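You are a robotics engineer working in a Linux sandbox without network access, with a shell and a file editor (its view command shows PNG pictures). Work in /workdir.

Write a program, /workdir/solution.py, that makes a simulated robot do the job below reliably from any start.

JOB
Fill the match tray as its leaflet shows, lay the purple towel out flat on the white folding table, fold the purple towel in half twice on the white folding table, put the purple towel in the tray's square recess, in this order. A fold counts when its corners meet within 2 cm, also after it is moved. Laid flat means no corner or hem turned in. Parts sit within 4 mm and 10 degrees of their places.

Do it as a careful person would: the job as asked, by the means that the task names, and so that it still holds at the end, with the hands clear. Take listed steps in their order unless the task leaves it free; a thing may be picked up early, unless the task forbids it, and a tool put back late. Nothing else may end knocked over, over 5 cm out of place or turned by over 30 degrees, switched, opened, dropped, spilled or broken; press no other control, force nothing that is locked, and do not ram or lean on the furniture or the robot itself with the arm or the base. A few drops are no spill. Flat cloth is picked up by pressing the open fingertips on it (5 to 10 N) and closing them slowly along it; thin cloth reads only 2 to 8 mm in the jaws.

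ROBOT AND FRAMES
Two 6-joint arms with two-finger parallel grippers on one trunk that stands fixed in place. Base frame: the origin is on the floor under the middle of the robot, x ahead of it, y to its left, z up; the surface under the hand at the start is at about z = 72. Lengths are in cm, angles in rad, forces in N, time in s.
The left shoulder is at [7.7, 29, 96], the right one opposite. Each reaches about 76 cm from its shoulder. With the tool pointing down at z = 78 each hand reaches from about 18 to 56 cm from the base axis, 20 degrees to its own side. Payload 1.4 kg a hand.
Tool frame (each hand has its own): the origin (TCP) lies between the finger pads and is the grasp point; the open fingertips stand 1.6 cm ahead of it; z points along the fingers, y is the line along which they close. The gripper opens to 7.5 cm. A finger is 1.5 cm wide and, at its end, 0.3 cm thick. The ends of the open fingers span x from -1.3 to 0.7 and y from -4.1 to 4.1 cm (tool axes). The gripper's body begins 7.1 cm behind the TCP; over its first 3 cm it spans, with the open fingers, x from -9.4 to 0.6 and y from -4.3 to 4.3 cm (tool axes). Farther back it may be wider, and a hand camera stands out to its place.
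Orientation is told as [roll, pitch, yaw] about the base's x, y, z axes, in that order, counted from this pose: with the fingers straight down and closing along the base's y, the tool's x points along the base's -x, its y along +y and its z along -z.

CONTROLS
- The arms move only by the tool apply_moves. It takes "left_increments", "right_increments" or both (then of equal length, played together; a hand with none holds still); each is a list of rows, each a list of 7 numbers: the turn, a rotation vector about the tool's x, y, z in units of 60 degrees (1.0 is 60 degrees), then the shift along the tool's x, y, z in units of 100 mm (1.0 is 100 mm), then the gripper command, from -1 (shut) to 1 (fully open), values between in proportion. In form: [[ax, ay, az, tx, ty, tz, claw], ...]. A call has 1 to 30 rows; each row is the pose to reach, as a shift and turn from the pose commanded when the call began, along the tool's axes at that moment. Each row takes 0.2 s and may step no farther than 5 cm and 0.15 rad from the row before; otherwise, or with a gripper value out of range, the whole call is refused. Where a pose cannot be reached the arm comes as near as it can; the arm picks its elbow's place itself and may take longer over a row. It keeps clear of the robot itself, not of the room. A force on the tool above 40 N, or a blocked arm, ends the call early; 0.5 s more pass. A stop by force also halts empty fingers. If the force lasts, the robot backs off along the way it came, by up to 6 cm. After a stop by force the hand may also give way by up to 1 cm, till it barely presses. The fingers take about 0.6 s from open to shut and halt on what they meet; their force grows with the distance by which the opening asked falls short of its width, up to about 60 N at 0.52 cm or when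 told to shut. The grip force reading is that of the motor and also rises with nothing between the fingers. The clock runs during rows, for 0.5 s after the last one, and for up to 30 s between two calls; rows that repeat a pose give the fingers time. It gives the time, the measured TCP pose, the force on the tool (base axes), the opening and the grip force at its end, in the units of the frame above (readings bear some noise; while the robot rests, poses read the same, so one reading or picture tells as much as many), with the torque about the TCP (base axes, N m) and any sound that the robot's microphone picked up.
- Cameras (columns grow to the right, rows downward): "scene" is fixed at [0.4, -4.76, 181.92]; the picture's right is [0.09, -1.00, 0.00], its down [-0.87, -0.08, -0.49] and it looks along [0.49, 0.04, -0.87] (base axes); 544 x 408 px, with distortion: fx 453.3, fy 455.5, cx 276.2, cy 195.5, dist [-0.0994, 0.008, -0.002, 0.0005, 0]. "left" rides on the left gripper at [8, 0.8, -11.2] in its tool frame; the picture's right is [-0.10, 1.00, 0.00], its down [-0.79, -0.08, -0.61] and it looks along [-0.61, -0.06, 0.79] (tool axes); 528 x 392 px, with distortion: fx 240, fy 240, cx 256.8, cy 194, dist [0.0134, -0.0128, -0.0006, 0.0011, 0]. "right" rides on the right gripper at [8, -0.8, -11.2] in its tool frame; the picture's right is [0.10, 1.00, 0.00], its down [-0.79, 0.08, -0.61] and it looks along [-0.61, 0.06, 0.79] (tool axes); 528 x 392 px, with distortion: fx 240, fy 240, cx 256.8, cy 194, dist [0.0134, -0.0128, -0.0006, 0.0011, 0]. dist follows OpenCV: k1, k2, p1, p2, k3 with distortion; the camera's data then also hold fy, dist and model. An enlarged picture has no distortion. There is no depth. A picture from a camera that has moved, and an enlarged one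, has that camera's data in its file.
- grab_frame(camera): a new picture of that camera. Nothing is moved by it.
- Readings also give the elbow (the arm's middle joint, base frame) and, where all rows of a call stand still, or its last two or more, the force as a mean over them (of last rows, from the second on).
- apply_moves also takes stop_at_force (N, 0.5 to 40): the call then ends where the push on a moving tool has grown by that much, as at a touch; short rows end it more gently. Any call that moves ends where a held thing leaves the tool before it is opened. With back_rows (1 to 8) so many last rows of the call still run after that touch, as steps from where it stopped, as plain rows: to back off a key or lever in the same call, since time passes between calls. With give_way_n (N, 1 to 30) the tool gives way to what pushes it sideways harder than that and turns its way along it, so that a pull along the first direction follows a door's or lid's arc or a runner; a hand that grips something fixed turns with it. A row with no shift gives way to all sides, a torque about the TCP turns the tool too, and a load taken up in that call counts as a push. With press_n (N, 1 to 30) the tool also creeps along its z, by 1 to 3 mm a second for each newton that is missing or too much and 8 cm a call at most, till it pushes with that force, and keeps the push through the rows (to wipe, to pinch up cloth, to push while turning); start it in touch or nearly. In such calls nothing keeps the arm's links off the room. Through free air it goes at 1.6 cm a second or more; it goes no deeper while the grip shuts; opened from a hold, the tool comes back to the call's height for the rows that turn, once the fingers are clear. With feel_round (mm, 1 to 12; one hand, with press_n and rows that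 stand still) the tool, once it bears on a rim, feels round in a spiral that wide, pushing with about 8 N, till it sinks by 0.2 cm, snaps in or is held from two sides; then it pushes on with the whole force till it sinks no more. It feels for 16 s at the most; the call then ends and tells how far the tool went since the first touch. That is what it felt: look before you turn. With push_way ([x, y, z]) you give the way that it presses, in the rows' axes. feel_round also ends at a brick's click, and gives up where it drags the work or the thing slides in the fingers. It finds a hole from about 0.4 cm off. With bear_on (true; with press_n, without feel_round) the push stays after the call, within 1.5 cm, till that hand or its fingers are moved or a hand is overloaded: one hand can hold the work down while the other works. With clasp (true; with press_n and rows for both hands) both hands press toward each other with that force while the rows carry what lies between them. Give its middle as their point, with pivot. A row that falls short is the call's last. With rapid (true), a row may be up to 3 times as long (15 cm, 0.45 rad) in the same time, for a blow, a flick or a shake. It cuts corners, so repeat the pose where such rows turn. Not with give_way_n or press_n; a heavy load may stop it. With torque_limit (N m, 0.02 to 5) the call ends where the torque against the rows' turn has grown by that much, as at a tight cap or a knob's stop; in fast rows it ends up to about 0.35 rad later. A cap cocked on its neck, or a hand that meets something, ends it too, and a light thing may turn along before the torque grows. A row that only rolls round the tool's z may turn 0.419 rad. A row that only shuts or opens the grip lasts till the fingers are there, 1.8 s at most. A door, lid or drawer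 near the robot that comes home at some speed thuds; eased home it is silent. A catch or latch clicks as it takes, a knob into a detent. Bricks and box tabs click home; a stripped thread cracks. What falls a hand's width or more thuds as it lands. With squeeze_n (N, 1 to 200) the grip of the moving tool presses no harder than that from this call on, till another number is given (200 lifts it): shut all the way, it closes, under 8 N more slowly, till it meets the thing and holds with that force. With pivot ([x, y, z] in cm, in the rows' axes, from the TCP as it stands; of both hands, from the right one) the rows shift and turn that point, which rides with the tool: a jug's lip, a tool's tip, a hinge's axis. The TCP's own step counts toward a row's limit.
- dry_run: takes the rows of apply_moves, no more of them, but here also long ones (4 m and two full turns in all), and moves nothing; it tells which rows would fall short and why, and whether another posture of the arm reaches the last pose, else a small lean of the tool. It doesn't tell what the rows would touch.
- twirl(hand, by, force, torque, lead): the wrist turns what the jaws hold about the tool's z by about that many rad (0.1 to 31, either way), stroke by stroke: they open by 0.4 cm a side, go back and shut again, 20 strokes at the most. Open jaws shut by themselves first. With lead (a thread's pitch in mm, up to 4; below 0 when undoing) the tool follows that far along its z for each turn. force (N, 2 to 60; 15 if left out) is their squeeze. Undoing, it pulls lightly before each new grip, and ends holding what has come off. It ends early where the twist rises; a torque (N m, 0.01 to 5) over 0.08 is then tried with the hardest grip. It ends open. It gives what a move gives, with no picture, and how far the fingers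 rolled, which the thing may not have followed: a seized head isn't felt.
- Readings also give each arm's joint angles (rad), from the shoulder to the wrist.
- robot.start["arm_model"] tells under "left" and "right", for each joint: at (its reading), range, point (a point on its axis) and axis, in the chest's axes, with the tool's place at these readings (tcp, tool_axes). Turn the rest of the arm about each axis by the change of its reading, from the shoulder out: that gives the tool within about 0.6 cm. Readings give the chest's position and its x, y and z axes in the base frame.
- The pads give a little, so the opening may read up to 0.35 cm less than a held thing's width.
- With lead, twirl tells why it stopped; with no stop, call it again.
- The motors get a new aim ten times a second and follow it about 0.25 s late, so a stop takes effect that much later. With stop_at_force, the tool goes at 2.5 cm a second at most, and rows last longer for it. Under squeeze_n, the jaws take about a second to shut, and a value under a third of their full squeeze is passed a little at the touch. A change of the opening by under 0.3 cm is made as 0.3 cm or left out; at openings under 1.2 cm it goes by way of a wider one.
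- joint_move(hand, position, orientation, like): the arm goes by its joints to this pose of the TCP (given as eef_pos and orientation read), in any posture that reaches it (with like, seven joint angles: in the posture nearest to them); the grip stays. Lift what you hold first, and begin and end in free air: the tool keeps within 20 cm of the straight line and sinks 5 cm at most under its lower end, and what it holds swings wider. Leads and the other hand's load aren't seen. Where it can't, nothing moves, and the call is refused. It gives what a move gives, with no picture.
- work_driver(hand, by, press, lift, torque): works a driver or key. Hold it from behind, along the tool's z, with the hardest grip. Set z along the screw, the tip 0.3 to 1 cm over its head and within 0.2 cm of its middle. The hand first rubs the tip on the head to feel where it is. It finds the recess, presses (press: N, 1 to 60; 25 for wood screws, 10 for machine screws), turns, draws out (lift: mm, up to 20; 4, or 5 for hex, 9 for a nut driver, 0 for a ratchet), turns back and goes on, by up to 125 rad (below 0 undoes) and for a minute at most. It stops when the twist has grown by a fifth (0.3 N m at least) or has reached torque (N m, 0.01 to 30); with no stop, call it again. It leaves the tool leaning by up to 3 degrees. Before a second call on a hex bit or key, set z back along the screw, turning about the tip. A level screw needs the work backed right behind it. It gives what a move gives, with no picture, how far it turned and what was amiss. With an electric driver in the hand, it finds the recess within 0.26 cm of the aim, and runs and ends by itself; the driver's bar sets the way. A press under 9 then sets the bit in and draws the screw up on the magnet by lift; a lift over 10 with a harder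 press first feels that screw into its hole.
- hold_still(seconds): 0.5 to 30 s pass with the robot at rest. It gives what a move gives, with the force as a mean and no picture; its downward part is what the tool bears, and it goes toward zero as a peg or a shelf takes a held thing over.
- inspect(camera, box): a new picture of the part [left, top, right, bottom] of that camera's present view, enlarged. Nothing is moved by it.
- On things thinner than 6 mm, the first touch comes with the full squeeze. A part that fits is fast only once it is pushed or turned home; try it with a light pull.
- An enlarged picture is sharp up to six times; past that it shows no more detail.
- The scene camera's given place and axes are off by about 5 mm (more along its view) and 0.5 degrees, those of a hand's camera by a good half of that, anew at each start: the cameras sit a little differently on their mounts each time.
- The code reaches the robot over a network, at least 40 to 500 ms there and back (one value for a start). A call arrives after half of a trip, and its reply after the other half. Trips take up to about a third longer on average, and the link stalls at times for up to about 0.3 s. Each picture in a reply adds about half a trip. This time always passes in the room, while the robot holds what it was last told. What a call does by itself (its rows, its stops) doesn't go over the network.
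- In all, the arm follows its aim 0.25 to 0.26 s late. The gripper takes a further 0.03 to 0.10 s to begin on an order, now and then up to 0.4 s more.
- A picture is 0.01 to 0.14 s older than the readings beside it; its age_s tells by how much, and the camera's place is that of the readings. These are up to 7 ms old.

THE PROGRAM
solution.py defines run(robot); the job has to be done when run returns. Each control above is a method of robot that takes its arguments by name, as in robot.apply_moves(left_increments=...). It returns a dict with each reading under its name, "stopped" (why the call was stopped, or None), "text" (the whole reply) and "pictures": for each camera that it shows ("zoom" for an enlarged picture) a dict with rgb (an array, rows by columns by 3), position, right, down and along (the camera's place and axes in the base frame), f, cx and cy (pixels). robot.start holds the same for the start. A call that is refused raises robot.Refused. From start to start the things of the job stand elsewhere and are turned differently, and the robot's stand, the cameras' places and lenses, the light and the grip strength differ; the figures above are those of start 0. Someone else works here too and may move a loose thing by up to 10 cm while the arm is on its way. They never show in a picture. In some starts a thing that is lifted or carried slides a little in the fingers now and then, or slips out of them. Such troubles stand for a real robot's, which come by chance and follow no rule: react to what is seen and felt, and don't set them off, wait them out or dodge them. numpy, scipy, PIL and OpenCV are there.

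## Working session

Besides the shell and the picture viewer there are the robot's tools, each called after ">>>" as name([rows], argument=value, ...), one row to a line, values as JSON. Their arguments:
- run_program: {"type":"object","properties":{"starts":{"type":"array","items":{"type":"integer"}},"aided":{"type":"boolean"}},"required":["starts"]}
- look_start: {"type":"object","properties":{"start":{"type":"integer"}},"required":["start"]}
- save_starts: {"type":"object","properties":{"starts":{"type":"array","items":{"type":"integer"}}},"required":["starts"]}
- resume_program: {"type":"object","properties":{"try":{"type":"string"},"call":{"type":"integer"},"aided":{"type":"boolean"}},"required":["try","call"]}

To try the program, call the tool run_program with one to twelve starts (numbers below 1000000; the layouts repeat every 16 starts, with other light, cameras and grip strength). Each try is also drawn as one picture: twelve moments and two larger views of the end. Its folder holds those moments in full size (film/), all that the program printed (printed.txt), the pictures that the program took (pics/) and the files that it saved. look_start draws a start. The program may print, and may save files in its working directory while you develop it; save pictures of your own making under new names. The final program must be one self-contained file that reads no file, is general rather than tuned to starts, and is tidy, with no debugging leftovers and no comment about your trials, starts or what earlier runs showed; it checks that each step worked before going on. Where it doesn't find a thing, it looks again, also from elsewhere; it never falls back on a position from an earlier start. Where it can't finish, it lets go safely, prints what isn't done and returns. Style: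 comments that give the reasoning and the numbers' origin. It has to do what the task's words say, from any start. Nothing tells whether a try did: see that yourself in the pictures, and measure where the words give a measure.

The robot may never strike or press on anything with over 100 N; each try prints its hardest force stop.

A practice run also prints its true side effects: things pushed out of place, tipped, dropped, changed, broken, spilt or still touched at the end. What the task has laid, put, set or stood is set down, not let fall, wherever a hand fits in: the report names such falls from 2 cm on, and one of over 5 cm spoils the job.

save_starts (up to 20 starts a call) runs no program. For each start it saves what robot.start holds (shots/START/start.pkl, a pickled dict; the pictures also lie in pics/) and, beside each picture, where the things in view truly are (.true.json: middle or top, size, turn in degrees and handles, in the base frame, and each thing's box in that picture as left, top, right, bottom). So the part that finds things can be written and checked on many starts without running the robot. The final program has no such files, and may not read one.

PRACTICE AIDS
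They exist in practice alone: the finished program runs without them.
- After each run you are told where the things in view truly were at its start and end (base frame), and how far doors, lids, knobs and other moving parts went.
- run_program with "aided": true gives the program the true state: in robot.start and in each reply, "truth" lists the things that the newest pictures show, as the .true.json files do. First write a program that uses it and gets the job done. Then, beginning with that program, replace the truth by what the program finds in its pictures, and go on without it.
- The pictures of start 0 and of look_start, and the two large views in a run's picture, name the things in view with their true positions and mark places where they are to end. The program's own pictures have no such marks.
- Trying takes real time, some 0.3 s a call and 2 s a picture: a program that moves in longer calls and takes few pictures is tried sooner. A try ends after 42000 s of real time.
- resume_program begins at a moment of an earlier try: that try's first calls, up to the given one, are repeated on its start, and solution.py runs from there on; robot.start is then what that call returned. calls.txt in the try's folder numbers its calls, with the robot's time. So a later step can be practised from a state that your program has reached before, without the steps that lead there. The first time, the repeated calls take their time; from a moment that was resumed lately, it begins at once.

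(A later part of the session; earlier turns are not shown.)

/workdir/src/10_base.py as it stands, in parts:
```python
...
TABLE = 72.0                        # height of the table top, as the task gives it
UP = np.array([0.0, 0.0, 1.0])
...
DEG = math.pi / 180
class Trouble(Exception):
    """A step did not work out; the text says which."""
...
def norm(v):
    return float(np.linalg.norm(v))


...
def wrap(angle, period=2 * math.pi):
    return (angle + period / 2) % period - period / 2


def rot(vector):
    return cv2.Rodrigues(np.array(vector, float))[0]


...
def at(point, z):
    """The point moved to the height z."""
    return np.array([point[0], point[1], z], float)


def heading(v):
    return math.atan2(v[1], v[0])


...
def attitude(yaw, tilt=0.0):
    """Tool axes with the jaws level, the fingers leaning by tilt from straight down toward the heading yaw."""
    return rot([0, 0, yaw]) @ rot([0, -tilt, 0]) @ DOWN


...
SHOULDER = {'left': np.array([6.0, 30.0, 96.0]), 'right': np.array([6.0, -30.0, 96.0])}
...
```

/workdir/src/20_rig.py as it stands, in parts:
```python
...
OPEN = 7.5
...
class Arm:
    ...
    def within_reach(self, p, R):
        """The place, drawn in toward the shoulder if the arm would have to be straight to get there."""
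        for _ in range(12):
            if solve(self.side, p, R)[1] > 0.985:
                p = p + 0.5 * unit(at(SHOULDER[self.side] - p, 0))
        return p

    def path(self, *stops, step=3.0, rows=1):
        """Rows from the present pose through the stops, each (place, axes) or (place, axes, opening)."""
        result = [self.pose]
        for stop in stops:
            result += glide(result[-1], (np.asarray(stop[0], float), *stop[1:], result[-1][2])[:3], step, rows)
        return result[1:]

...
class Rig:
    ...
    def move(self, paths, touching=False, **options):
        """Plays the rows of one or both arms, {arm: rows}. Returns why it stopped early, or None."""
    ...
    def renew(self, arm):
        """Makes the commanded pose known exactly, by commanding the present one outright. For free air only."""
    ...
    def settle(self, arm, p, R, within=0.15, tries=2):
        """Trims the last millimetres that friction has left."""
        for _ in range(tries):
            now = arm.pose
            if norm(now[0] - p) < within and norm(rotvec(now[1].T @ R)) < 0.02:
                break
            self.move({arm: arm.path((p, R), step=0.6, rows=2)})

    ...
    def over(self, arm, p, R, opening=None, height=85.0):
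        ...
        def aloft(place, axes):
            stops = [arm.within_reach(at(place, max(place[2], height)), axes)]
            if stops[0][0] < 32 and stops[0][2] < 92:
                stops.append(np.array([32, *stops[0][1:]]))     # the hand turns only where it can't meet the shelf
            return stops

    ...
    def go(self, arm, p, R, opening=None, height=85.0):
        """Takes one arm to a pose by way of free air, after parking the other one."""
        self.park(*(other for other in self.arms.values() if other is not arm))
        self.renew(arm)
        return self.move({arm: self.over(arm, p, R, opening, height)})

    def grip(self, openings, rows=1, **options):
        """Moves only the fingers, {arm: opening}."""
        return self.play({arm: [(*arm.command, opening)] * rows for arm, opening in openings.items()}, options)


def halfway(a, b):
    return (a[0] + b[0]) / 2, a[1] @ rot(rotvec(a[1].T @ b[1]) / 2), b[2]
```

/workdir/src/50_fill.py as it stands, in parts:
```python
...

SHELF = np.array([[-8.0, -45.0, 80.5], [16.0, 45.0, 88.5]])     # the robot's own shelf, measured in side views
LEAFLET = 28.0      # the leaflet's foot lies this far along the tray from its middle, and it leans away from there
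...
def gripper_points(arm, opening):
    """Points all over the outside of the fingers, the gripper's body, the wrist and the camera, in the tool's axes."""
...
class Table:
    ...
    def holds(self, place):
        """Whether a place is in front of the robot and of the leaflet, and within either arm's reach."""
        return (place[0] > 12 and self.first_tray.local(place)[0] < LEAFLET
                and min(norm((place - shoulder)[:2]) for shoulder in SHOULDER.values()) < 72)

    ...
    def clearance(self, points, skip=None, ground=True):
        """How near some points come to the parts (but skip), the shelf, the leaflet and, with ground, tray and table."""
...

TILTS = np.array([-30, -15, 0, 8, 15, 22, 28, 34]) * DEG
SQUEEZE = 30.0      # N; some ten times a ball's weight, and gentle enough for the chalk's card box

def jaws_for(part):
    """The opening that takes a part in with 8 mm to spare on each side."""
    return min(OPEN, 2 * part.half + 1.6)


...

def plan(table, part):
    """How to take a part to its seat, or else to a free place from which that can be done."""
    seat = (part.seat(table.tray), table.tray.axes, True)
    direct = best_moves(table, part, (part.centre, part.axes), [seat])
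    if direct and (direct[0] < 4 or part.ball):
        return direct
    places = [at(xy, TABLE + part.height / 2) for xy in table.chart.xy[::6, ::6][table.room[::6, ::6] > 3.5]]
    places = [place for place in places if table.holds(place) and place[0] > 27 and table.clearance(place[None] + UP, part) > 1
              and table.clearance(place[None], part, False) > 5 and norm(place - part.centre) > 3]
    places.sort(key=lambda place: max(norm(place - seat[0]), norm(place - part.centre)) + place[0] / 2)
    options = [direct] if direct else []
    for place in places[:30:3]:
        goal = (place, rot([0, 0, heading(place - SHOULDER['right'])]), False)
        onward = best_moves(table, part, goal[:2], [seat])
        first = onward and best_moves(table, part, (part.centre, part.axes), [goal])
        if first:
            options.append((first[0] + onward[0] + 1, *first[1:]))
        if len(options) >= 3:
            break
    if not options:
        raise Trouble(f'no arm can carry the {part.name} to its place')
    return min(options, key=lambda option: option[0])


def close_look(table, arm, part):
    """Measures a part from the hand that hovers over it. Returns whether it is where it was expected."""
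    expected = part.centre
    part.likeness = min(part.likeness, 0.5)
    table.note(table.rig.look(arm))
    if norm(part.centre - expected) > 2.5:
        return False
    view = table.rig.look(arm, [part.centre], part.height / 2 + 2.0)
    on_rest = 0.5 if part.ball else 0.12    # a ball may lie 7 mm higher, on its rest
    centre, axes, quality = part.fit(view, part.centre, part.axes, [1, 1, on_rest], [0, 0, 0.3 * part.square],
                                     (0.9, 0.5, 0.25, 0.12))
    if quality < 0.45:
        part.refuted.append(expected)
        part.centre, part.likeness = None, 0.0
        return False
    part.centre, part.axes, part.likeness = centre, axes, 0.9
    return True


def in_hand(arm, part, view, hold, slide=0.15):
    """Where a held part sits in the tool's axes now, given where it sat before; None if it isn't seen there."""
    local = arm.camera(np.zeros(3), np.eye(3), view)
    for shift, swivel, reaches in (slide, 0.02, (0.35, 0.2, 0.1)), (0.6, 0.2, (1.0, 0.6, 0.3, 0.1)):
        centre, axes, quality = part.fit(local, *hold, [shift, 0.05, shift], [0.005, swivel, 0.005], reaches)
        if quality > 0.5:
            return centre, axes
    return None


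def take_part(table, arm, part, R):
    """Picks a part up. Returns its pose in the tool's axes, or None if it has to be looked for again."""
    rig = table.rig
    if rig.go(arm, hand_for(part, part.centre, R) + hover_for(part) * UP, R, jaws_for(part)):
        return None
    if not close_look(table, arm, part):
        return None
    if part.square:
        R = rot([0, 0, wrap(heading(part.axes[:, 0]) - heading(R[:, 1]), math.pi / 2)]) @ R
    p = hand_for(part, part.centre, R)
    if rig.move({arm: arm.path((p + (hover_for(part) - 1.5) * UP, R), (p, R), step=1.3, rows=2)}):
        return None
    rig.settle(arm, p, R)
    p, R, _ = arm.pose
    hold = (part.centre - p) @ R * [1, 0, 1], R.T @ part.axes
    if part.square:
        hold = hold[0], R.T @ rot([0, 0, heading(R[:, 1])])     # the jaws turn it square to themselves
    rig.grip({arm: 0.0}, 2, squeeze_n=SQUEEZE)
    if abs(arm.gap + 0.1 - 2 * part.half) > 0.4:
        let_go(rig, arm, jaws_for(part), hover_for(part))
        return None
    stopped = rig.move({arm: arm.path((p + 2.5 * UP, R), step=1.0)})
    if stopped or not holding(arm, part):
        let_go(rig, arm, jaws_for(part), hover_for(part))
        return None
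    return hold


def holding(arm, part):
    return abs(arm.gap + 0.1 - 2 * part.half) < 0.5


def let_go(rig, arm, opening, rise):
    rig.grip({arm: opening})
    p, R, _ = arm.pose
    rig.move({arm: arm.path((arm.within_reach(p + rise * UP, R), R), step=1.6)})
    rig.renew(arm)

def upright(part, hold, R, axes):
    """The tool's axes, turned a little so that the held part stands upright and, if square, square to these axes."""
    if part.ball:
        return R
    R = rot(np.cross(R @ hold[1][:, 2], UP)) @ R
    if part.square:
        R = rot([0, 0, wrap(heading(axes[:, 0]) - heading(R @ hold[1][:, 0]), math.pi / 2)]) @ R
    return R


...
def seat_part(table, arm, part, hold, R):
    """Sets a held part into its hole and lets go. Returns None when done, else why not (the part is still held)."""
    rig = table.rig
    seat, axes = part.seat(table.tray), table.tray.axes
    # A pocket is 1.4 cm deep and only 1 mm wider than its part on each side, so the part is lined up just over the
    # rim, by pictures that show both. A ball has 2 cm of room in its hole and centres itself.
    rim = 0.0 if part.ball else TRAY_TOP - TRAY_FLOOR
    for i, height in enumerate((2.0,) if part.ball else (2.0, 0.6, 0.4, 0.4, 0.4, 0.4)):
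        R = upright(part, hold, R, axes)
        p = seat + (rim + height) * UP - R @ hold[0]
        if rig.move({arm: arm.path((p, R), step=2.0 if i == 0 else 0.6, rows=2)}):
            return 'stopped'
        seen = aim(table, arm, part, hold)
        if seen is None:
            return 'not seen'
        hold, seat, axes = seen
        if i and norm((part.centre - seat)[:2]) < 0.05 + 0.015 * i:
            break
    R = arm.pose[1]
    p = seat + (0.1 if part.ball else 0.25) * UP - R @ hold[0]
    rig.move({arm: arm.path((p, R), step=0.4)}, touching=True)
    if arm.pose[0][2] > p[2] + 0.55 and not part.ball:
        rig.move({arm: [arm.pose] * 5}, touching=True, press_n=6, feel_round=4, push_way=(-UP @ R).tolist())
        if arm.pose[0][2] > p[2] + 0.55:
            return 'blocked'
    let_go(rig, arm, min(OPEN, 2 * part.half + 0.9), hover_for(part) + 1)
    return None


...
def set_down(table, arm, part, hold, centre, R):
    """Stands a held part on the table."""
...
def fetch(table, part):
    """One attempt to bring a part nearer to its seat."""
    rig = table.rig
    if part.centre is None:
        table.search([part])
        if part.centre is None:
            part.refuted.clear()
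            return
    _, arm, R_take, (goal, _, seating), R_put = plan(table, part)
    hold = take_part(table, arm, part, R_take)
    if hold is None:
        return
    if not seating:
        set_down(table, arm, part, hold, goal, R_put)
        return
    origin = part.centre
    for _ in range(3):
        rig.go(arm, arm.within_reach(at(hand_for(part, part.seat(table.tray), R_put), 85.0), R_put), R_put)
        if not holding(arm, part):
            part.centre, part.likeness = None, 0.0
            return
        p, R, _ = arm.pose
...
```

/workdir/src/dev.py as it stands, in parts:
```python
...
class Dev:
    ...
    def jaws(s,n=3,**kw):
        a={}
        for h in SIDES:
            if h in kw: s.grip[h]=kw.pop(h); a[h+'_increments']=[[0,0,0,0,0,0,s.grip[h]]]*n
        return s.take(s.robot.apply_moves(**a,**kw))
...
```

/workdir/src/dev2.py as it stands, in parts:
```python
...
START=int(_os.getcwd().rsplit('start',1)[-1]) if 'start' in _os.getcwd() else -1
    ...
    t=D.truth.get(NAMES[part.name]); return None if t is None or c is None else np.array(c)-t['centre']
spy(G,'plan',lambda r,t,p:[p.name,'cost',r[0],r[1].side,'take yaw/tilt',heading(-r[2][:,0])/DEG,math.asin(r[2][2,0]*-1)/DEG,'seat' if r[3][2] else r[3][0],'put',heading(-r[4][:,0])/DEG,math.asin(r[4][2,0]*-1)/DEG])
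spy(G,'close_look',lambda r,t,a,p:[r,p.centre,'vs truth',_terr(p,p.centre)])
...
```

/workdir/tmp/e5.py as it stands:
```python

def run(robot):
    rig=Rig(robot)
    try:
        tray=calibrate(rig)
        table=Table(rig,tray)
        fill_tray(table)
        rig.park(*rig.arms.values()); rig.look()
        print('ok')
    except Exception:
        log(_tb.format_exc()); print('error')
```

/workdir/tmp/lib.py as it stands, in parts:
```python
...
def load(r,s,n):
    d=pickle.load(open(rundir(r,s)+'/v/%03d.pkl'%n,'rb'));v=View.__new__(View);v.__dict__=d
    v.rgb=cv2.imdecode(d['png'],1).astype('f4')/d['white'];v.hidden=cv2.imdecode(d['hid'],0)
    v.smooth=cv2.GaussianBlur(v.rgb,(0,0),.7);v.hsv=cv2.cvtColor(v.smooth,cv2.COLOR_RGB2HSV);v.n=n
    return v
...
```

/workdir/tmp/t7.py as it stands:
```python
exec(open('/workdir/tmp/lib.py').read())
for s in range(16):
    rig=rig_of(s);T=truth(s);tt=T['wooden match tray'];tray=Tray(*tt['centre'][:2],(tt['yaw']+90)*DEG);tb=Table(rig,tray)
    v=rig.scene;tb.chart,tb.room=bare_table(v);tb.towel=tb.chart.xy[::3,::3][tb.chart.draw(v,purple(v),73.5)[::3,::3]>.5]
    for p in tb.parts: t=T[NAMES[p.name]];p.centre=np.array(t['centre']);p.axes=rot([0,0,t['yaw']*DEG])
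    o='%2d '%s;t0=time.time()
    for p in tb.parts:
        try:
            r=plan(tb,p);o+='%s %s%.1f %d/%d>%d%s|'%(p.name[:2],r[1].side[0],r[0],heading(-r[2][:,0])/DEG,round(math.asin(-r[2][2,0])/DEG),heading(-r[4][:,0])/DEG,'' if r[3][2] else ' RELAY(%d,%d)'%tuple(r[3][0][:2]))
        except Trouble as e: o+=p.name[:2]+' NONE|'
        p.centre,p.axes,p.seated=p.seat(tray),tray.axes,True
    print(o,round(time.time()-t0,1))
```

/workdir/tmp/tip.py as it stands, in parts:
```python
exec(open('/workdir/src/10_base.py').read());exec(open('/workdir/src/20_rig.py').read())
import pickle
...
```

View /workdir/tmp/a.png

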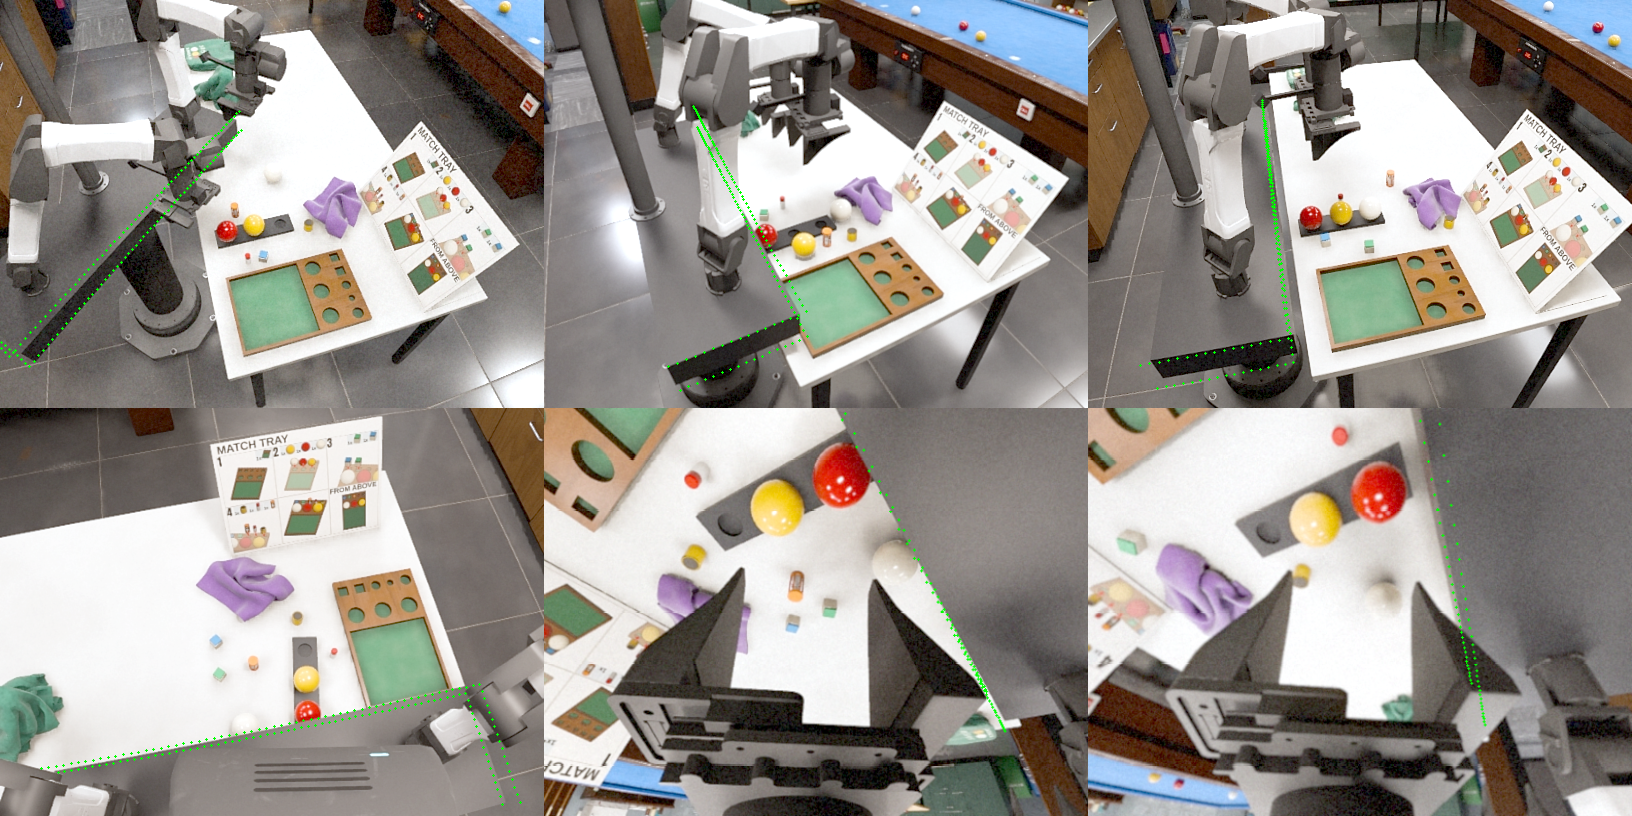

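```bash
cd /workdir && python3 - <<'E'
s=open('src/20_rig.py').read()
s=s.replace("""            stops = [arm.within_reach(at(place, max(place[2], height)), axes)]
""","""            stops = [arm.within_reach(place + max(0.0, height - place[2]) * way_up(axes), axes)]
""")
s=s.replace("def halfway(","""def way_up(R):
    \"\"\"The step for each cm of rise: straight up, but out from under the shelf if the fingers lean toward the robot.\"\"\"
    return np.array([max(0.0, R[0, 2] / R[2, 2]), 0.0, 1.0])


def halfway(""")
open('src/20_rig.py','w').write(s)
s=open('src/50_fill.py').read()
s=s.replace("[[-8.0, -45.0, 80.5], [16.0, 45.0, 88.5]]","[[-8.0, -45.0, 81.8], [16.0, 45.0, 88.3]]")
s=s.replace("TILTS = np.array([-30, -15, 0, 8, 15, 22, 28, 34]) * DEG","TILTS = (-38, -30, -20, -10, 0, 8, 15, 22, 28, 34)    # degrees")
a=s.index("def jaws_for");b=s.index("def plan(")
s=s[:a]+'''def width_in(part, axes, R):
    """How wide a part is between the jaws."""
    return 2 * part.half * (abs(R[:, 1] @ axes[:, :2]).sum() if part.square else 1)


def jaws_for(part, axes, R):
    """The opening that takes a part in with 8 mm to spare on each side."""
    return min(OPEN, width_in(part, axes, R) + 1.6)


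def hand_for(part, centre, R):
    """Where the TCP must be to hold an upright part or a ball with its middle there."""
    if part.ball:
        return centre - R @ [-0.3, 0, 0.5]
    # The fingertips take the top 1.2 to 2.2 cm only, so that they stay above the tray when the part is down in it.
    depth = min(part.height - 2.05, 1.6)
    return centre + (part.height / 2 - depth) * UP - R @ [0, 0, 1.2]


def hover_for(part, R):
    """The step from a grasp up to where the hand waits and looks, with the fingertips 2 cm over the part."""
    return (6.5 if part.ball else 4.0) * way_up(R)


def attitudes(part, centre, axes, askew):
    """The hand's axes that could hold a part, as (extra cost, tilt, axes). With askew, chalk is taken by its edges too."""
    for turn, tilt in itertools.product(range(0, 360, 15), TILTS):
        R = attitude(heading(axes[:, 0]) + turn * DEG, tilt * DEG)
        if not part.square or turn % 90 == 0:
            yield 0.0, tilt, R
        elif askew:
            yield 1.5, tilt, R
        if part.ball and centre[0] < 26 and tilt in (0, 15):
            yield 0.3, tilt, rot([0, 25 * DEG, 0]) @ R     # a ball near the shelf is also taken with the hand leaning out


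def stances(table, arm, part, centre, axes, seating=False, askew=False):
    """The ways in which an arm can hold a part at a place, as (cost, tilt, axes of the hand), the best first."""
    radial, result, shapes = heading(centre - SHOULDER[arm.side]), [], {}
    for cost, tilt, R in attitudes(part, centre, axes, askew):
        p, hover = hand_for(part, centre, R), hover_for(part, R)
        slack = min(arm.slack(p, R), arm.slack(p + hover, R))
        if slack < 0.04:
            continue
        opening = round(jaws_for(part, axes, R) - 0.7 * seating, 1)
        if opening not in shapes:
            shapes[opening] = gripper_points(arm, opening)
        body = p + shapes[opening] @ R.T
        room = min(table.clearance(body, part, not seating), table.clearance(np.r_[body + hover / 2, body + hover], part))
        if room < 0.25:
            continue
        sight = np.linspace(centre, p + R @ arm.eye + (0 if seating else hover), 12)[2:]
        towel = np.linalg.norm(table.towel[:, None] - body[shapes[opening][:, 2] > 0, :2], axis=-1).min(initial=9)
        result.append((cost + 0.035 * abs(tilt - 13) + 0.25 * abs(wrap(heading(-R[:, 0]) - radial))
                       + 4 * max(0, 0.3 - slack) + 2 * max(0, 1.1 - room) + 0.4 * max(0, 2.5 - towel)
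                       + 0.6 * max(0, 1.3 - table.clearance(sight, part, False)), tilt, R))
    return sorted(result, key=lambda stance: stance[0])


def best_move(table, part, start, goal, seating):
    """The cheapest way to carry a part from start to goal, each (middle, axes).

    An upright part must keep its lean in the jaws, so the hand needs the same tilt at both ends.
    Returns (cost, arm, axes of the hand at the start, axes of the hand at the goal), or None.
    """
    options = []
    for arm in table.rig.arms.values():
        puts = stances(table, arm, part, *goal, seating)
        takes = stances(table, arm, part, *start, askew=not seating) if puts else []
        for tilt in TILTS:
            take = next((stance for stance in takes if stance[1] == tilt), None)
            put = next((stance for stance in puts if part.ball or stance[1] == tilt), None)
            if take and put:
                options.append((take[0] + put[0], arm, take[2], put[2]))
    return min(options, key=lambda option: option[0], default=None)


'''+s[b:]
a=s.index("def plan(");b=s.index("def close_look")
s=s[:a]+'''def plan(table, part):
    """How to take a part to its seat, or else to a free place from which that can be done.

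    Returns (cost, arm, axes of the hand at the start, axes of the hand at the goal, the free place or None), or None.
    """
    start, seat = (part.centre, part.axes), (part.seat(table.tray), table.tray.axes)
    direct = best_move(table, part, start, seat, True)
    options = [(*direct, None)] if direct else []
    if direct and (direct[0] < 3.5 or part.ball):
        return options[0]
    places = [at(xy, TABLE + part.height / 2) for xy in table.chart.xy[::6, ::6][table.room[::6, ::6] > 3.5]]
    places = [place for place in places if table.holds(place) and place[0] > 27 and norm(place - part.centre) > 3
              and table.clearance(place[None], part, False) > 5]
    places.sort(key=lambda place: max(norm(place - seat[0]), norm(place - part.centre)) + place[0] / 2)
    for place in places[:24:4]:
        goal = place, rot([0, 0, heading(place - SHOULDER['right'])])
        first = best_move(table, part, start, goal, False)
        onward = first and best_move(table, part, goal, seat, True)
        if onward:
            options.append((first[0] + onward[0] + 1, *first[1:], place))
        if len(options) >= 3:
            break
    return min(options, key=lambda option: option[0], default=None)


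'''+s[b:]
a=s.index("def take_part");b=s.index("def upright")
s=s[:a]+'''def take_part(table, arm, part, R):
    """Picks a part up. Returns its pose in the tool's axes, or None if it has to be looked for again."""
    rig, hover, opening, before = table.rig, hover_for(part, R), jaws_for(part, part.axes, R), part.axes
    if rig.go(arm, hand_for(part, part.centre, R) + hover, R, opening) or not close_look(table, arm, part):
        return None
    if part.square:
        turn = wrap(heading(part.axes[:, 0]) - heading(before[:, 0]), math.pi / 2)
        if abs(turn) > 12 * DEG:
            return None
        R = rot([0, 0, turn]) @ R
    p = hand_for(part, part.centre, R)
    if rig.move({arm: arm.path((p + 0.7 * hover, R), (p, R), step=1.3, rows=2)}):
        return None
    rig.settle(arm, p, R)
    p, R, _ = arm.pose
    hold = (part.centre - p) @ R * [1, 0, 1], R.T @ part.axes
    rig.grip({arm: 0.0}, 2, squeeze_n=SQUEEZE)
    if not holding(arm, part) or rig.move({arm: arm.path((p + 0.4 * hover, R), step=1.0)}) or not holding(arm, part):
        let_go(rig, arm, opening, hover)
        return None
    return hold


def holding(arm, part):
    """Whether the jaws are as far apart as the part is wide; the pads give by up to 3.5 mm."""
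    return 2 * part.half - 0.5 < arm.gap < 2 * part.half * (1.42 if part.square else 1) + 0.3


def let_go(rig, arm, opening, step):
    rig.grip({arm: opening})
    p, R, _ = arm.pose
    rig.move({arm: arm.path((arm.within_reach(p + step, R), R), step=1.6)})
    rig.renew(arm)


'''+s[b:]
s=s.replace("[0.005, swivel, 0.005], reaches)","[0.02, swivel, 0.04 * part.square], reaches)")
s=s.replace("let_go(rig, arm, min(OPEN, 2 * part.half + 0.9), hover_for(part) + 1)","let_go(rig, arm, min(OPEN, arm.gap + 1.0), 1.2 * hover_for(part, R))")
s=s.replace("""rot([0, 0, heading(R[:, 1])])
    let_go(rig, arm, jaws_for(part), hover_for(part))""","""rot([0, 0, heading(R @ hold[1][:, 0])])
    let_go(rig, arm, min(OPEN, arm.gap + 1.4), hover_for(part, R))""")
s=s.replace("""    _, arm, R_take, (goal, _, seating), R_put = plan(table, part)
""","""    move = plan(table, part)
    if move is None:
        raise Trouble(f'no arm can carry the {part.name} to its place')
    _, arm, R_take, R_put, place = move
""").replace("""    if not seating:
        set_down(table, arm, part, hold, goal, R_put)""","""    if place is not None:
        set_down(table, arm, part, hold, place, R_put)""")
open('src/50_fill.py','w').write(s)
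s=open('src/dev2.py').read()
s=s.replace("""'seat' if r[3][2] else r[3][0],'put',heading(-r[4][:,0])/DEG,math.asin(r[4][2,0]*-1)/DEG])""","""'seat' if r[4] is None else r[4],'put',heading(-r[3][:,0])/DEG,math.asin(r[3][2,0]*-1)/DEG])""")
open('src/dev2.py','w').write(s)
s=open('tmp/t7.py').read()
s=s.replace("heading(-r[4][:,0])/DEG,'' if r[3][2] else ' RELAY(%d,%d)'%tuple(r[3][0][:2]))","heading(-r[3][:,0])/DEG,'' if r[4] is None else ' RELAY(%d,%d)'%tuple(r[4][:2]))").replace("except Trouble","except TypeError").replace("range(16)","(2,3,5,7,8,11,12)")
open('tmp/t7.py','w').write(s)
E
python3 tmp/t7.py
```

```text
 2 wh l0.6 15/15>-14|re l2.7 0/15>-14|ye NONE|bl l2.2 -73/34>-45|gr NONE|ti NONE|pi NONE|sh NONE| 7.6
 3 wh r0.4 70/22>29|re r1.7 0/-20>59|ye r0.4 60/15>59|bl r6.8 17/-30>-15 RELAY(31,-37)|gr r2.3 42/28>90|ti l1.9 -43/15>-41 RELAY(28,14)|pi r0.7 88/15>90|sh r0.4 55/15>-59| 3.5
 5 wh r0.2 15/15>0|re r1.0 56/2>-59|ye r0.4 48/15>-59|bl r5.4 -37/-30>90|gr r0.8 60/8>-90|ti r0.3 21/15>-45|pi r0.7 45/8>-59|sh r0.4 10/15>-59| 2.1
 7 wh r1.1 8/-25>0|re r2.2 -12/-25>-59|ye r0.4 49/15>-59|bl r0.6 31/15>90|gr r0.6 44/15>90|ti r0.3 40/15>-45|pi r0.7 25/8>-59|sh r0.4 26/15>-59| 1.5
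 8 wh r0.6 52/28>0|re r1.0 56/2>-59|ye r0.3 20/15>-59|bl r1.1 6/8>0|gr r0.8 116/15>90|ti r0.3 18/15>-45|pi r0.8 56/8>-59|sh r0.4 52/15>-59| 1.4
11 wh r0.2 44/15>29|re r2.2 -1/-20>59|ye r0.4 59/15>59|bl r1.0 52/22>90|gr r1.4 85/15>90|ti r0.3 42/15>45|pi r0.6 32/15>90|sh r0.5 33/15>-59| 1.6
12 wh r0.2 22/15>0|re r1.0 48/-17>-59|ye r0.3 35/15>-59|bl r0.5 22/8>0|gr r1.5 -74/15>90|ti r0.3 15/15>-45|pi r0.7 62/8>-59|sh r0.4 -19/15>-59| 1.3
```

```bash
cd /workdir && sed -i 's/if table.holds(place) and place\[0\] > 27 and norm(place - part.centre) > 3/if table.holds(place) and place[0] > 27 and table.tray.local(place)[1] > 15/' src/50_fill.py && ./build.sh src/[1-5]0_*.py src/dev2.py tmp/e5.py && python3 -c "import solution"
```

```text
(no output)
```

>>> run_program(starts=[0,3,7,9], aided=true)

```text
start 0: the program ran to its end; ended at 474 s after 213 calls; force stops 0; side effects: none; picture: runs/008_start0/film.png
truly, at the start (base frame, cm): red match ball middle [26.0, -6.0, 75.8], turned -90.0 degrees; yellow match ball middle [34.0, -6.0, 75.8], turned -90.0 degrees; white match ball middle [45.7, -13.1, 75.1], turned 39.0 degrees; blue match chalk middle [39.4, 4.0, 73.3], turned 36.0 degrees; green match chalk middle [32.9, 8.9, 73.3], turned 24.0 degrees; sand shot timer middle [45.0, 11.8, 74.5], turned -7.0 degrees; capped tip pick middle [35.3, -14.7, 74.1], turned 19.0 degrees; round tip shaper middle [51.2, 8.2, 73.5], turned -161.0 degrees; purple towel middle [57.7, -1.8, 74.1], its own corners [[52.9, -2.4, 72.4], [56.5, -10.9, 72.5], [62.8, -9.4, 72.3], [62.6, 9.3, 72.8]], 36% lying open; white folding table top [54.0, 30.0, 72.0], turned -90.0 degrees; tray's square recess top [33.0, -29.9, 72.4], turned -90.0 degrees; wooden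 match tray middle [39.5, -29.9, 72.9], turned -90.0 degrees; black ball rest middle [34.0, -6.0, 72.6], turned -90.0 degrees; match tray leaflet middle [78.1, -19.8, 85.3], turned -91.0 degrees
truly, at the end (base frame, cm): red match ball middle [26.0, -6.0, 75.8], turned -90.0 degrees; yellow match ball middle [34.0, -6.0, 75.8], turned -90.0 degrees; white match ball middle [46.3, -22.9, 75.9], turned 37.0 degrees; blue match chalk middle [39.4, 4.0, 73.3], turned 36.0 degrees; green match chalk middle [32.9, 8.9, 73.3], turned 24.0 degrees; sand shot timer middle [45.0, 11.8, 74.5], turned -7.0 degrees; capped tip pick middle [35.3, -14.7, 74.1], turned 19.0 degrees; round tip shaper middle [51.2, 8.2, 73.5], turned -161.0 degrees; purple towel middle [57.7, -1.8, 74.1], its own corners [[52.9, -2.4, 72.4], [56.5, -10.9, 72.5], [62.8, -9.4, 72.3], [62.6, 9.3, 72.8]], 36% lying open; white folding table top [54.0, 30.0, 72.0], turned -90.0 degrees; tray's square recess top [33.0, -29.9, 72.4], turned -90.0 degrees; black ball rest middle [34.0, -6.0, 72.6], turned -90.0 degrees; wooden match tray middle [39.5, -29.9, 72.9], turned -90.0 degrees; green t-shirt middle [36.9, 62.0, 75.5], its own corners (two of the hem, then the upper outer ends) [[28.8, 62.5, 72.2], [36.4, 64.3, 72.1], [38.5, 52.2, 72.1], [30.8, 69.3, 72.3]], the middle of its top edge [46.1, 56.7, 72.2], 17% lying open
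error

start 3: the program ran to its end; ended at 247 s after 188 calls; force stops 0; side effects: none; picture: runs/008_start3/film.png
truly, at the start (base frame, cm): red match ball middle [21.0, 4.0, 75.8], turned -90.0 degrees; yellow match ball middle [29.0, 4.0, 75.8], turned -90.0 degrees; white match ball middle [26.0, 20.7, 75.1], turned 10.0 degrees; blue match chalk middle [17.5, -4.0, 73.3], turned -117.0 degrees; green match chalk middle [56.3, -2.7, 73.3], turned -47.0 degrees; sand shot timer middle [56.0, 22.7, 74.5], turned -58.0 degrees; capped tip pick middle [22.6, -2.6, 74.1], turned 118.0 degrees; round tip shaper middle [36.6, 11.9, 73.5], turned 70.0 degrees; purple towel middle [54.8, 10.0, 73.9], its own corners [[48.2, 9.1, 72.3], [53.5, 2.0, 72.4], [57.9, 1.8, 72.6], [60.2, 23.8, 72.8]], 39% lying open; white folding table top [49.0, 40.0, 72.0], turned -90.0 degrees; tray's square recess top [28.0, -19.9, 72.4], turned -90.0 degrees; black ball rest middle [29.0, 4.0, 72.6], turned -90.0 degrees; wooden match tray middle [34.5, -19.9, 72.9], turned -90.0 degrees; match tray leaflet middle [74.0, -10.8, 85.3], turned -92.0 degrees
truly, at the end (base frame, cm): yellow match ball middle [29.0, 4.0, 75.8], turned -90.0 degrees; white match ball middle [23.9, 18.7, 75.1], turned 12.0 degrees; green match chalk middle [56.3, -2.7, 73.3], turned -47.0 degrees; sand shot timer middle [56.0, 22.7, 74.5], turned -58.0 degrees; round tip shaper middle [36.6, 11.9, 73.5], turned 70.0 degrees; purple towel middle [54.8, 10.0, 73.9], its own corners [[48.2, 9.1, 72.3], [53.5, 2.0, 72.4], [57.9, 1.8, 72.6], [60.2, 23.8, 72.8]], 39% lying open; white folding table top [49.0, 40.0, 72.0], turned -90.0 degrees; tray's square recess top [28.0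, -19.9, 72.4], turned -90.0 degrees; black ball rest middle [29.0, 4.0, 72.6], turned -90.0 degrees; green t-shirt middle [31.9, 72.0, 75.5], its own corners (two of the hem, then the upper outer ends) [[23.8, 72.5, 72.2], [31.4, 74.3, 72.1], [33.5, 62.2, 72.1], [25.8, 79.3, 72.3]], the middle of its top edge [41.1, 66.7, 72.2], 17% lying open; wooden match tray middle [34.5, -19.9, 72.9], turned -90.0 degrees
error

start 7: the program ran to its end; ended at 641 s after 261 calls; force stops 0; side effects: none; picture: runs/008_start7/film.png
truly, at the start (base frame, cm): red match ball middle [19.5, -10.2, 75.8], turned -101.0 degrees; yellow match ball middle [27.3, -11.8, 75.8], turned -101.0 degrees; white match ball middle [19.6, 4.1, 75.1], turned 173.0 degrees; blue match chalk middle [41.7, 7.5, 73.3], turned -148.0 degrees; green match chalk middle [33.3, 8.0, 73.3], turned -46.0 degrees; sand shot timer middle [34.0, -0.4, 74.5], turned -110.0 degrees; capped tip pick middle [32.7, -19.8, 74.1], turned -4.0 degrees; round tip shaper middle [43.6, -13.3, 73.5], turned 27.0 degrees; purple towel middle [54.4, -3.6, 73.7], its own corners [[48.4, -4.5, 72.3], [53.3, -12.3, 72.4], [59.7, -11.2, 72.4], [58.3, 10.3, 72.8]], 43% lying open; white folding table top [49.0, 25.0, 72.0], turned -90.0 degrees; tray's square recess top [28.0, -34.9, 72.4], turned -90.0 degrees; black ball rest middle [27.3, -11.8, 72.6], turned -101.0 degrees; wooden match tray middle [34.5, -34.9, 72.9], turned -90.0 degrees; match tray leaflet middle [75.0, -20.9, 85.3], turned -89.0 degrees
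truly, at the end (base frame, cm): red match ball middle [19.5, -10.2, 75.8], turned -101.0 degrees; yellow match ball middle [27.3, -11.8, 75.8], turned -96.0 degrees; white match ball middle [19.6, 4.1, 75.1], turned 173.0 degrees; blue match chalk middle [41.7, 7.5, 73.3], turned -148.0 degrees; green match chalk middle [33.3, 8.0, 73.3], turned -46.0 degrees; sand shot timer middle [34.0, -0.4, 74.5], turned -110.0 degrees; capped tip pick middle [32.8, -22.3, 73.6], turned -1.0 degrees; round tip shaper middle [43.6, -13.3, 73.5], turned 27.0 degrees; purple towel middle [54.4, -3.6, 73.7], its own corners [[48.4, -4.5, 72.3], [53.3, -12.3, 72.4], [59.7, -11.2, 72.4], [58.3, 10.3, 72.8]], 43% lying open; white folding table top [49.0, 25.0, 72.0], turned -90.0 degrees; tray's square recess top [28.0, -34.9, 72.4], turned -90.0 degrees; green t-shirt middle [31.9, 57.0, 75.5], its own corners (two of the hem, then the upper outer ends) [[23.8, 57.5, 72.2], [31.4, 59.3, 72.1], [33.5, 47.2, 72.1], [25.8, 64.3, 72.3]], the middle of its top edge [41.1, 51.7, 72.2], 17% lying open; wooden match tray middle [34.5, -34.9, 72.9], turned -90.0 degrees
error

start 9: the program ran to its end; ended at 739 s after 461 calls; force stops 0; side effects: none; picture: runs/008_start9/film.png
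truly, at the start (base frame, cm): red match ball middle [24.0, -3.4, 75.8], turned -90.0 degrees; yellow match ball middle [32.0, -3.4, 75.8], turned -90.0 degrees; white match ball middle [40.0, -3.3, 75.8], turned -90.0 degrees; blue match chalk middle [26.5, -10.1, 73.3], turned -87.0 degrees; green match chalk middle [36.9, -14.8, 73.3], turned 81.0 degrees; sand shot timer middle [49.4, 9.6, 74.5], turned 91.0 degrees; capped tip pick middle [33.2, 3.6, 74.1], turned -157.0 degrees; round tip shaper middle [59.8, -11.4, 73.5], turned -91.0 degrees; purple towel middle [57.7, -1.8, 74.1], its own corners [[52.9, -2.4, 72.4], [56.5, -10.9, 72.5], [62.8, -9.4, 72.3], [62.6, 9.3, 72.8]], 36% lying open; white folding table top [54.0, 30.0, 72.0], turned -90.0 degrees; tray's square recess top [33.0, -29.9, 72.4], turned -90.0 degrees; black ball rest middle [32.0, -3.4, 72.6], turned -90.0 degrees; wooden match tray middle [39.5, -29.9, 72.9], turned -90.0 degrees
truly, at the end (base frame, cm): red match ball middle [46.4, -29.9, 75.9], turned 145.0 degrees; yellow match ball middle [46.4, -36.9, 75.9], turned 165.0 degrees; white match ball middle [46.4, -22.9, 75.9], turned -108.0 degrees; blue match chalk middle [53.3, -21.5, 73.7], turned 179.0 degrees; green match chalk middle [30.7, -10.0, 73.3], turned 81.0 degrees; sand shot timer middle [49.4, 9.6, 74.5], turned 91.0 degrees; capped tip pick middle [33.2, 3.6, 74.1], turned -157.0 degrees; round tip shaper middle [59.8, -11.4, 73.5], turned -91.0 degrees; purple towel middle [57.7, -1.8, 74.1], its own corners [[52.9, -2.4, 72.4], [56.5, -10.9, 72.5], [62.8, -9.4, 72.3], [62.6, 9.3, 72.8]], 36% lying open; white folding table top [54.0, 30.0, 72.0], turned -90.0 degrees; tray's square recess top [33.1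, -29.9, 72.4], turned -90.0 degrees; black ball rest middle [32.0, -3.4, 72.6], turned -90.0 degrees; wooden match tray middle [39.6, -29.9, 72.9], turned -90.0 degrees; green t-shirt middle [36.9, 62.0, 75.5], its own corners (two of the hem, then the upper outer ends) [[28.8, 62.5, 72.2], [36.4, 64.3, 72.1], [38.5, 52.2, 72.1], [30.8, 69.3, 72.3]], the middle of its top edge [46.1, 56.7, 72.2], 17% lying open
error
```

```bash
cd /workdir && cut -c1-200 runs/008_start0/dev.txt | sed -e 's/array//g; s/np.float64//g' | head -48
```

```text
[   5.3   23 p3] fit q 0.937 dc [ 0.93 -0.15  0.65] dR [ 0.25  0.4  -0.2 ]
[  11.9   37 p4] fingertips left None
[  14.2   43 p5] fingertips left None
[  16.5   48 p6] fingertips left None
[  19.2   56 p7] fingertips left None
[  24.5   70 p8] fit q 0.997 dc [-0.16  1.41 -0.  ] dR [-0.75 -0.1  -0.76]
[  27.5   81 p9] fit q 0.997 dc [0.08 2.43 0.02] dR [-1.01  0.23 -0.99]
[  30.3   90 p10] fit q 0.878 dc [-1.44  0.59  0.21] dR [-0.06  0.01  2.08]
[  48.4  140 p11] fingertips right None
[  51.5  149 p12] fingertips right None
[  53.9  158 p13] fingertips right None
[  56.1  165 p14] fingertips right None
[  59.1  174 p15] fit q 0.983 dc [1.44 1.05 0.31] dR [-2.07  2.57 -0.02]
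[  62.0  181 p16] fit q 0.99 dc [2.11 1.82 0.31] dR [-2.62  2.76 -1.11]
[  66.0  193 p17] fit q 1.0 dc [ 2.72  2.9  -0.05] dR [-3.28  3.5  -4.45]
[  66.0  193 p17] adjust tray [ 38.72 -30.9    0.  ] -1.065 (([-1.14, -0.24,  0.19, -0.68,  0.7 , -1.78]), ([  7.97,   0.69, -11.17])) (([-0.59,  0.62, -0.05,  2.29, -1.95, -2.08]), arr
[  66.0  193 p17] fit q 0.937 dc [-0.27  0.59  0.72] dR [ 0.3   0.45 -1.27]
[  70.4  209 p19] search [('white ball', (0.82), 1.2), ('red ball', (0.91), 0.7), ('yellow ball', (0.93), 0.9), ('blue chalk', (0.83), 1.0), ('green chalk', np.
[  70.4  209 p19] plan white ball cost 0.194 right take yaw/tilt 15.0 15.0 seat put 13.935 15.0
[  78.1  234 p21]    pfit white ball q 1.0 d [ 0.04  0.04 -0.02]
[  78.1  234 p21] close_look True [ 45.17 -13.78  75.1 ] vs truth [-0.53 -0.68  0.  ]
[  86.1  255 p21] take_part [-0.34  0.    0.5 ] gap 6.06
[  88.4  264 p22] fit q 0.995 dc [ 0.03 -0.06 -0.  ] dR [-0.33  0.28  0.09]
[  90.7  272 p23]    pfit white ball q 0.528 d [-0.52  0.06  0.63]
[  90.7  272 p23] fit q 0.775 dc [0.19 0.09 0.08] dR [-0.39  0.08 -0.07]
[  90.7  272 p23] aim ('hold', ([-0.86,  0.06,  1.13]), 'lean', ([ 0.2 , -1.49]), 'off', ([0.43, 0.2 , 1.14])) true off [-0.4   0.    1.65] F [-0.8  0.  -0.8]
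[  96.3  289 p23] seat_part None
[  96.3  291 p24] fit q 0.991 dc [ 0.15  0.01 -0.05] dR [-0.26  0.25 -0.04]
[  96.3  291 p24]    pfit white ball q 0.708 d [ 0.04  0.02 -0.06]
[  96.3  291 p24] check_seated True true off [ 0.    0.   -0.05] 34
[  96.3  291 p24] plan red ball cost 0.917 right take yaw/tilt -0.0 -10.0 seat put -61.151 15.0
[ 100.5  306 p26]    pfit red ball q 0.354 d [ 0.12  0.21 -0.1 ]
[ 100.5  306 p26] close_look False None vs truth None
[ 100.5  306 p26] take_part None gap 7.46
[ 213.2  605 p39] search [('red ball', 0.0, None)]
[ 217.3  618 p41] search [('red ball', (0.92), 0.7)]
[ 217.3  619 p41] plan red ball cost 0.918 right take yaw/tilt -0.0 -10.0 seat put -61.151 15.0
[ 224.6  636 p43]    pfit red ball q 0.229 d [ 0.13  0.26 -0.14]
[ 224.6  636 p43] close_look False None vs truth None
[ 224.6  636 p43] take_part None gap 7.46
[ 337.1  943 p56] search [('red ball', 0.0, None)]
[ 341.1  958 p58] search [('red ball', (0.91), 0.7)]
[ 341.1  958 p58] plan red ball cost 0.918 right take yaw/tilt -0.0 -10.0 seat put -61.151 15.0
[ 348.4  983 p60]    pfit red ball q 0.354 d [ 0.21  0.34 -0.3 ]
[ 348.4  983 p60] close_look False None vs truth None
[ 348.4  983 p60] take_part None gap 7.46
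[ 461.1 1288 p73] search [('red ball', 0.0, None)]
[ 465.2 1303 p75] search [('red ball', (0.91), 0.7)]
```

```bash
cd /workdir && for s in 3 7; do echo == $s; grep -v " fit q" runs/008_start$s/dev.txt | cut -c1-190 | sed -e 's/array//g; s/np.float64//g' | head -22; done
```

```text
== 3
[  10.4   31 p4] fingertips left None
[  11.7   35 p5] fingertips left None
[  13.3   39 p6] fingertips left None
[  14.8   44 p7] fingertips left None
[  41.2  120 p11] fingertips right None
[  44.3  129 p12] fingertips right None
[  46.0  134 p13] fingertips right [ 0.37 -0.13 -0.61 -0.1 ]
[  54.0  161 p16] adjust tray [ 33.91 -20.24   0.  ] -0.555 (([-0.26, -0.36,  0.67,  0.23,  0.17,  0.32]), ([  8.06,   0.7 , -11.39])) (([-1.13,  1.08,  1.11, -2.34, -0.06,  0
[  58.3  176 p18] search [('white ball', (0.79), 0.3), ('red ball', (0.89), 0.2), ('yellow ball', (0.92), 0.3), ('blue chalk', (0.84), 0.4), ('green c
[  58.3  177 p18] plan white ball cost 0.43 right take yaw/tilt 75.0 22.0 seat put 29.445 15.0
[  68.2  201 p20]    pfit white ball q 0.854 d [-0.09 -0.04  0.16]
[  68.2  201 p20] close_look True [26.21 19.74 75.12] vs truth [ 0.21 -0.96  0.02]
[  74.3  221 p20] take_part [-0.27 -0.    0.47] gap 6.02
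[  80.0  243 p22]    pfit white ball q 0.216 d [-0.66  0.04  0.99]
[  80.0  243 p22]    pfit white ball q 0.333 d [-1.12  0.11  1.33]
[  80.0  243 p22] aim None true off [-0.5   0.1   1.65] F [ 1.   1.3 -1.6]
[  80.0  243 p22] seat_part not seen
[  82.8  255 p24]    pfit white ball q 0.316 d [-0.72  0.13  0.95]
[  82.8  255 p24]    pfit white ball q 0.235 d [ 0.79  0.32 -1.11]
[  82.8  255 p24] aim None true off [-0.5  -0.    1.85] F [-0.6 -1.2 -0.8]
[  82.8  255 p24] seat_part not seen
[  85.6  266 p26]    pfit white ball q 0.405 d [-0.65  0.21  0.76]
== 7
[  13.0   35 p4] fingertips left None
[  14.9   42 p5] fingertips left None
[  16.7   46 p6] fingertips left None
[  18.5   51 p7] fingertips left None
[  50.7  139 p13] fingertips right None
[  55.1  153 p14] fingertips right None
[  57.1  160 p15] fingertips right None
[  60.1  169 p16] fingertips right None
[  70.0  202 p19] adjust tray [ 34.84 -34.66   0.  ] 0.326 (([ 1.39,  0.47,  0.75,  2.12,  1.19, -0.13]), ([  8.09,   0.77, -11.22])) (([ 0.74, -0.45,  0.49, -1.  , -0.41,  0.
[ 123.4  356 p26] search [('white ball', (0.73), 1.0), ('red ball', (0.94), 0.9), ('yellow ball', (0.89), 0.1), ('blue chalk', (0.83), 1.0), ('green c
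[ 123.4  356 p26] plan white ball cost 2.095 right take yaw/tilt 16.47 -24.093 seat put 0.326 15.0
[ 137.1  396 p28]    pfit white ball q 0.521 d [ 0.48 -0.74 -0.2 ]
[ 137.1  396 p28] close_look True [19.19  3.75 74.61] vs truth [-0.41 -0.35 -0.49]
[ 169.4  476 p28] take_part None gap 7.5
[ 169.4  476 p28] plan white ball cost 1.737 right take yaw/tilt -0.0 -25.0 seat put 0.326 15.0
[ 174.7  492 p30]    pfit white ball q 0.0 d [0. 0. 0.]
[ 174.7  492 p30] close_look False None vs truth None
[ 174.7  492 p30] take_part None gap 7.5
[ 310.6  864 p44] search [('white ball', (0.47), 51.0)]
[ 310.6  864 p44] plan white ball cost 0.17 right take yaw/tilt -0.0 15.0 seat put 0.326 15.0
[ 316.4  885 p46]    pfit white ball q 0.455 d [ 0.45 -0.68 -0.48]
[ 316.4  885 p46] close_look True [ 55.2  -33.5   74.35] vs truth [ 35.6  -37.6   -0.75]
```

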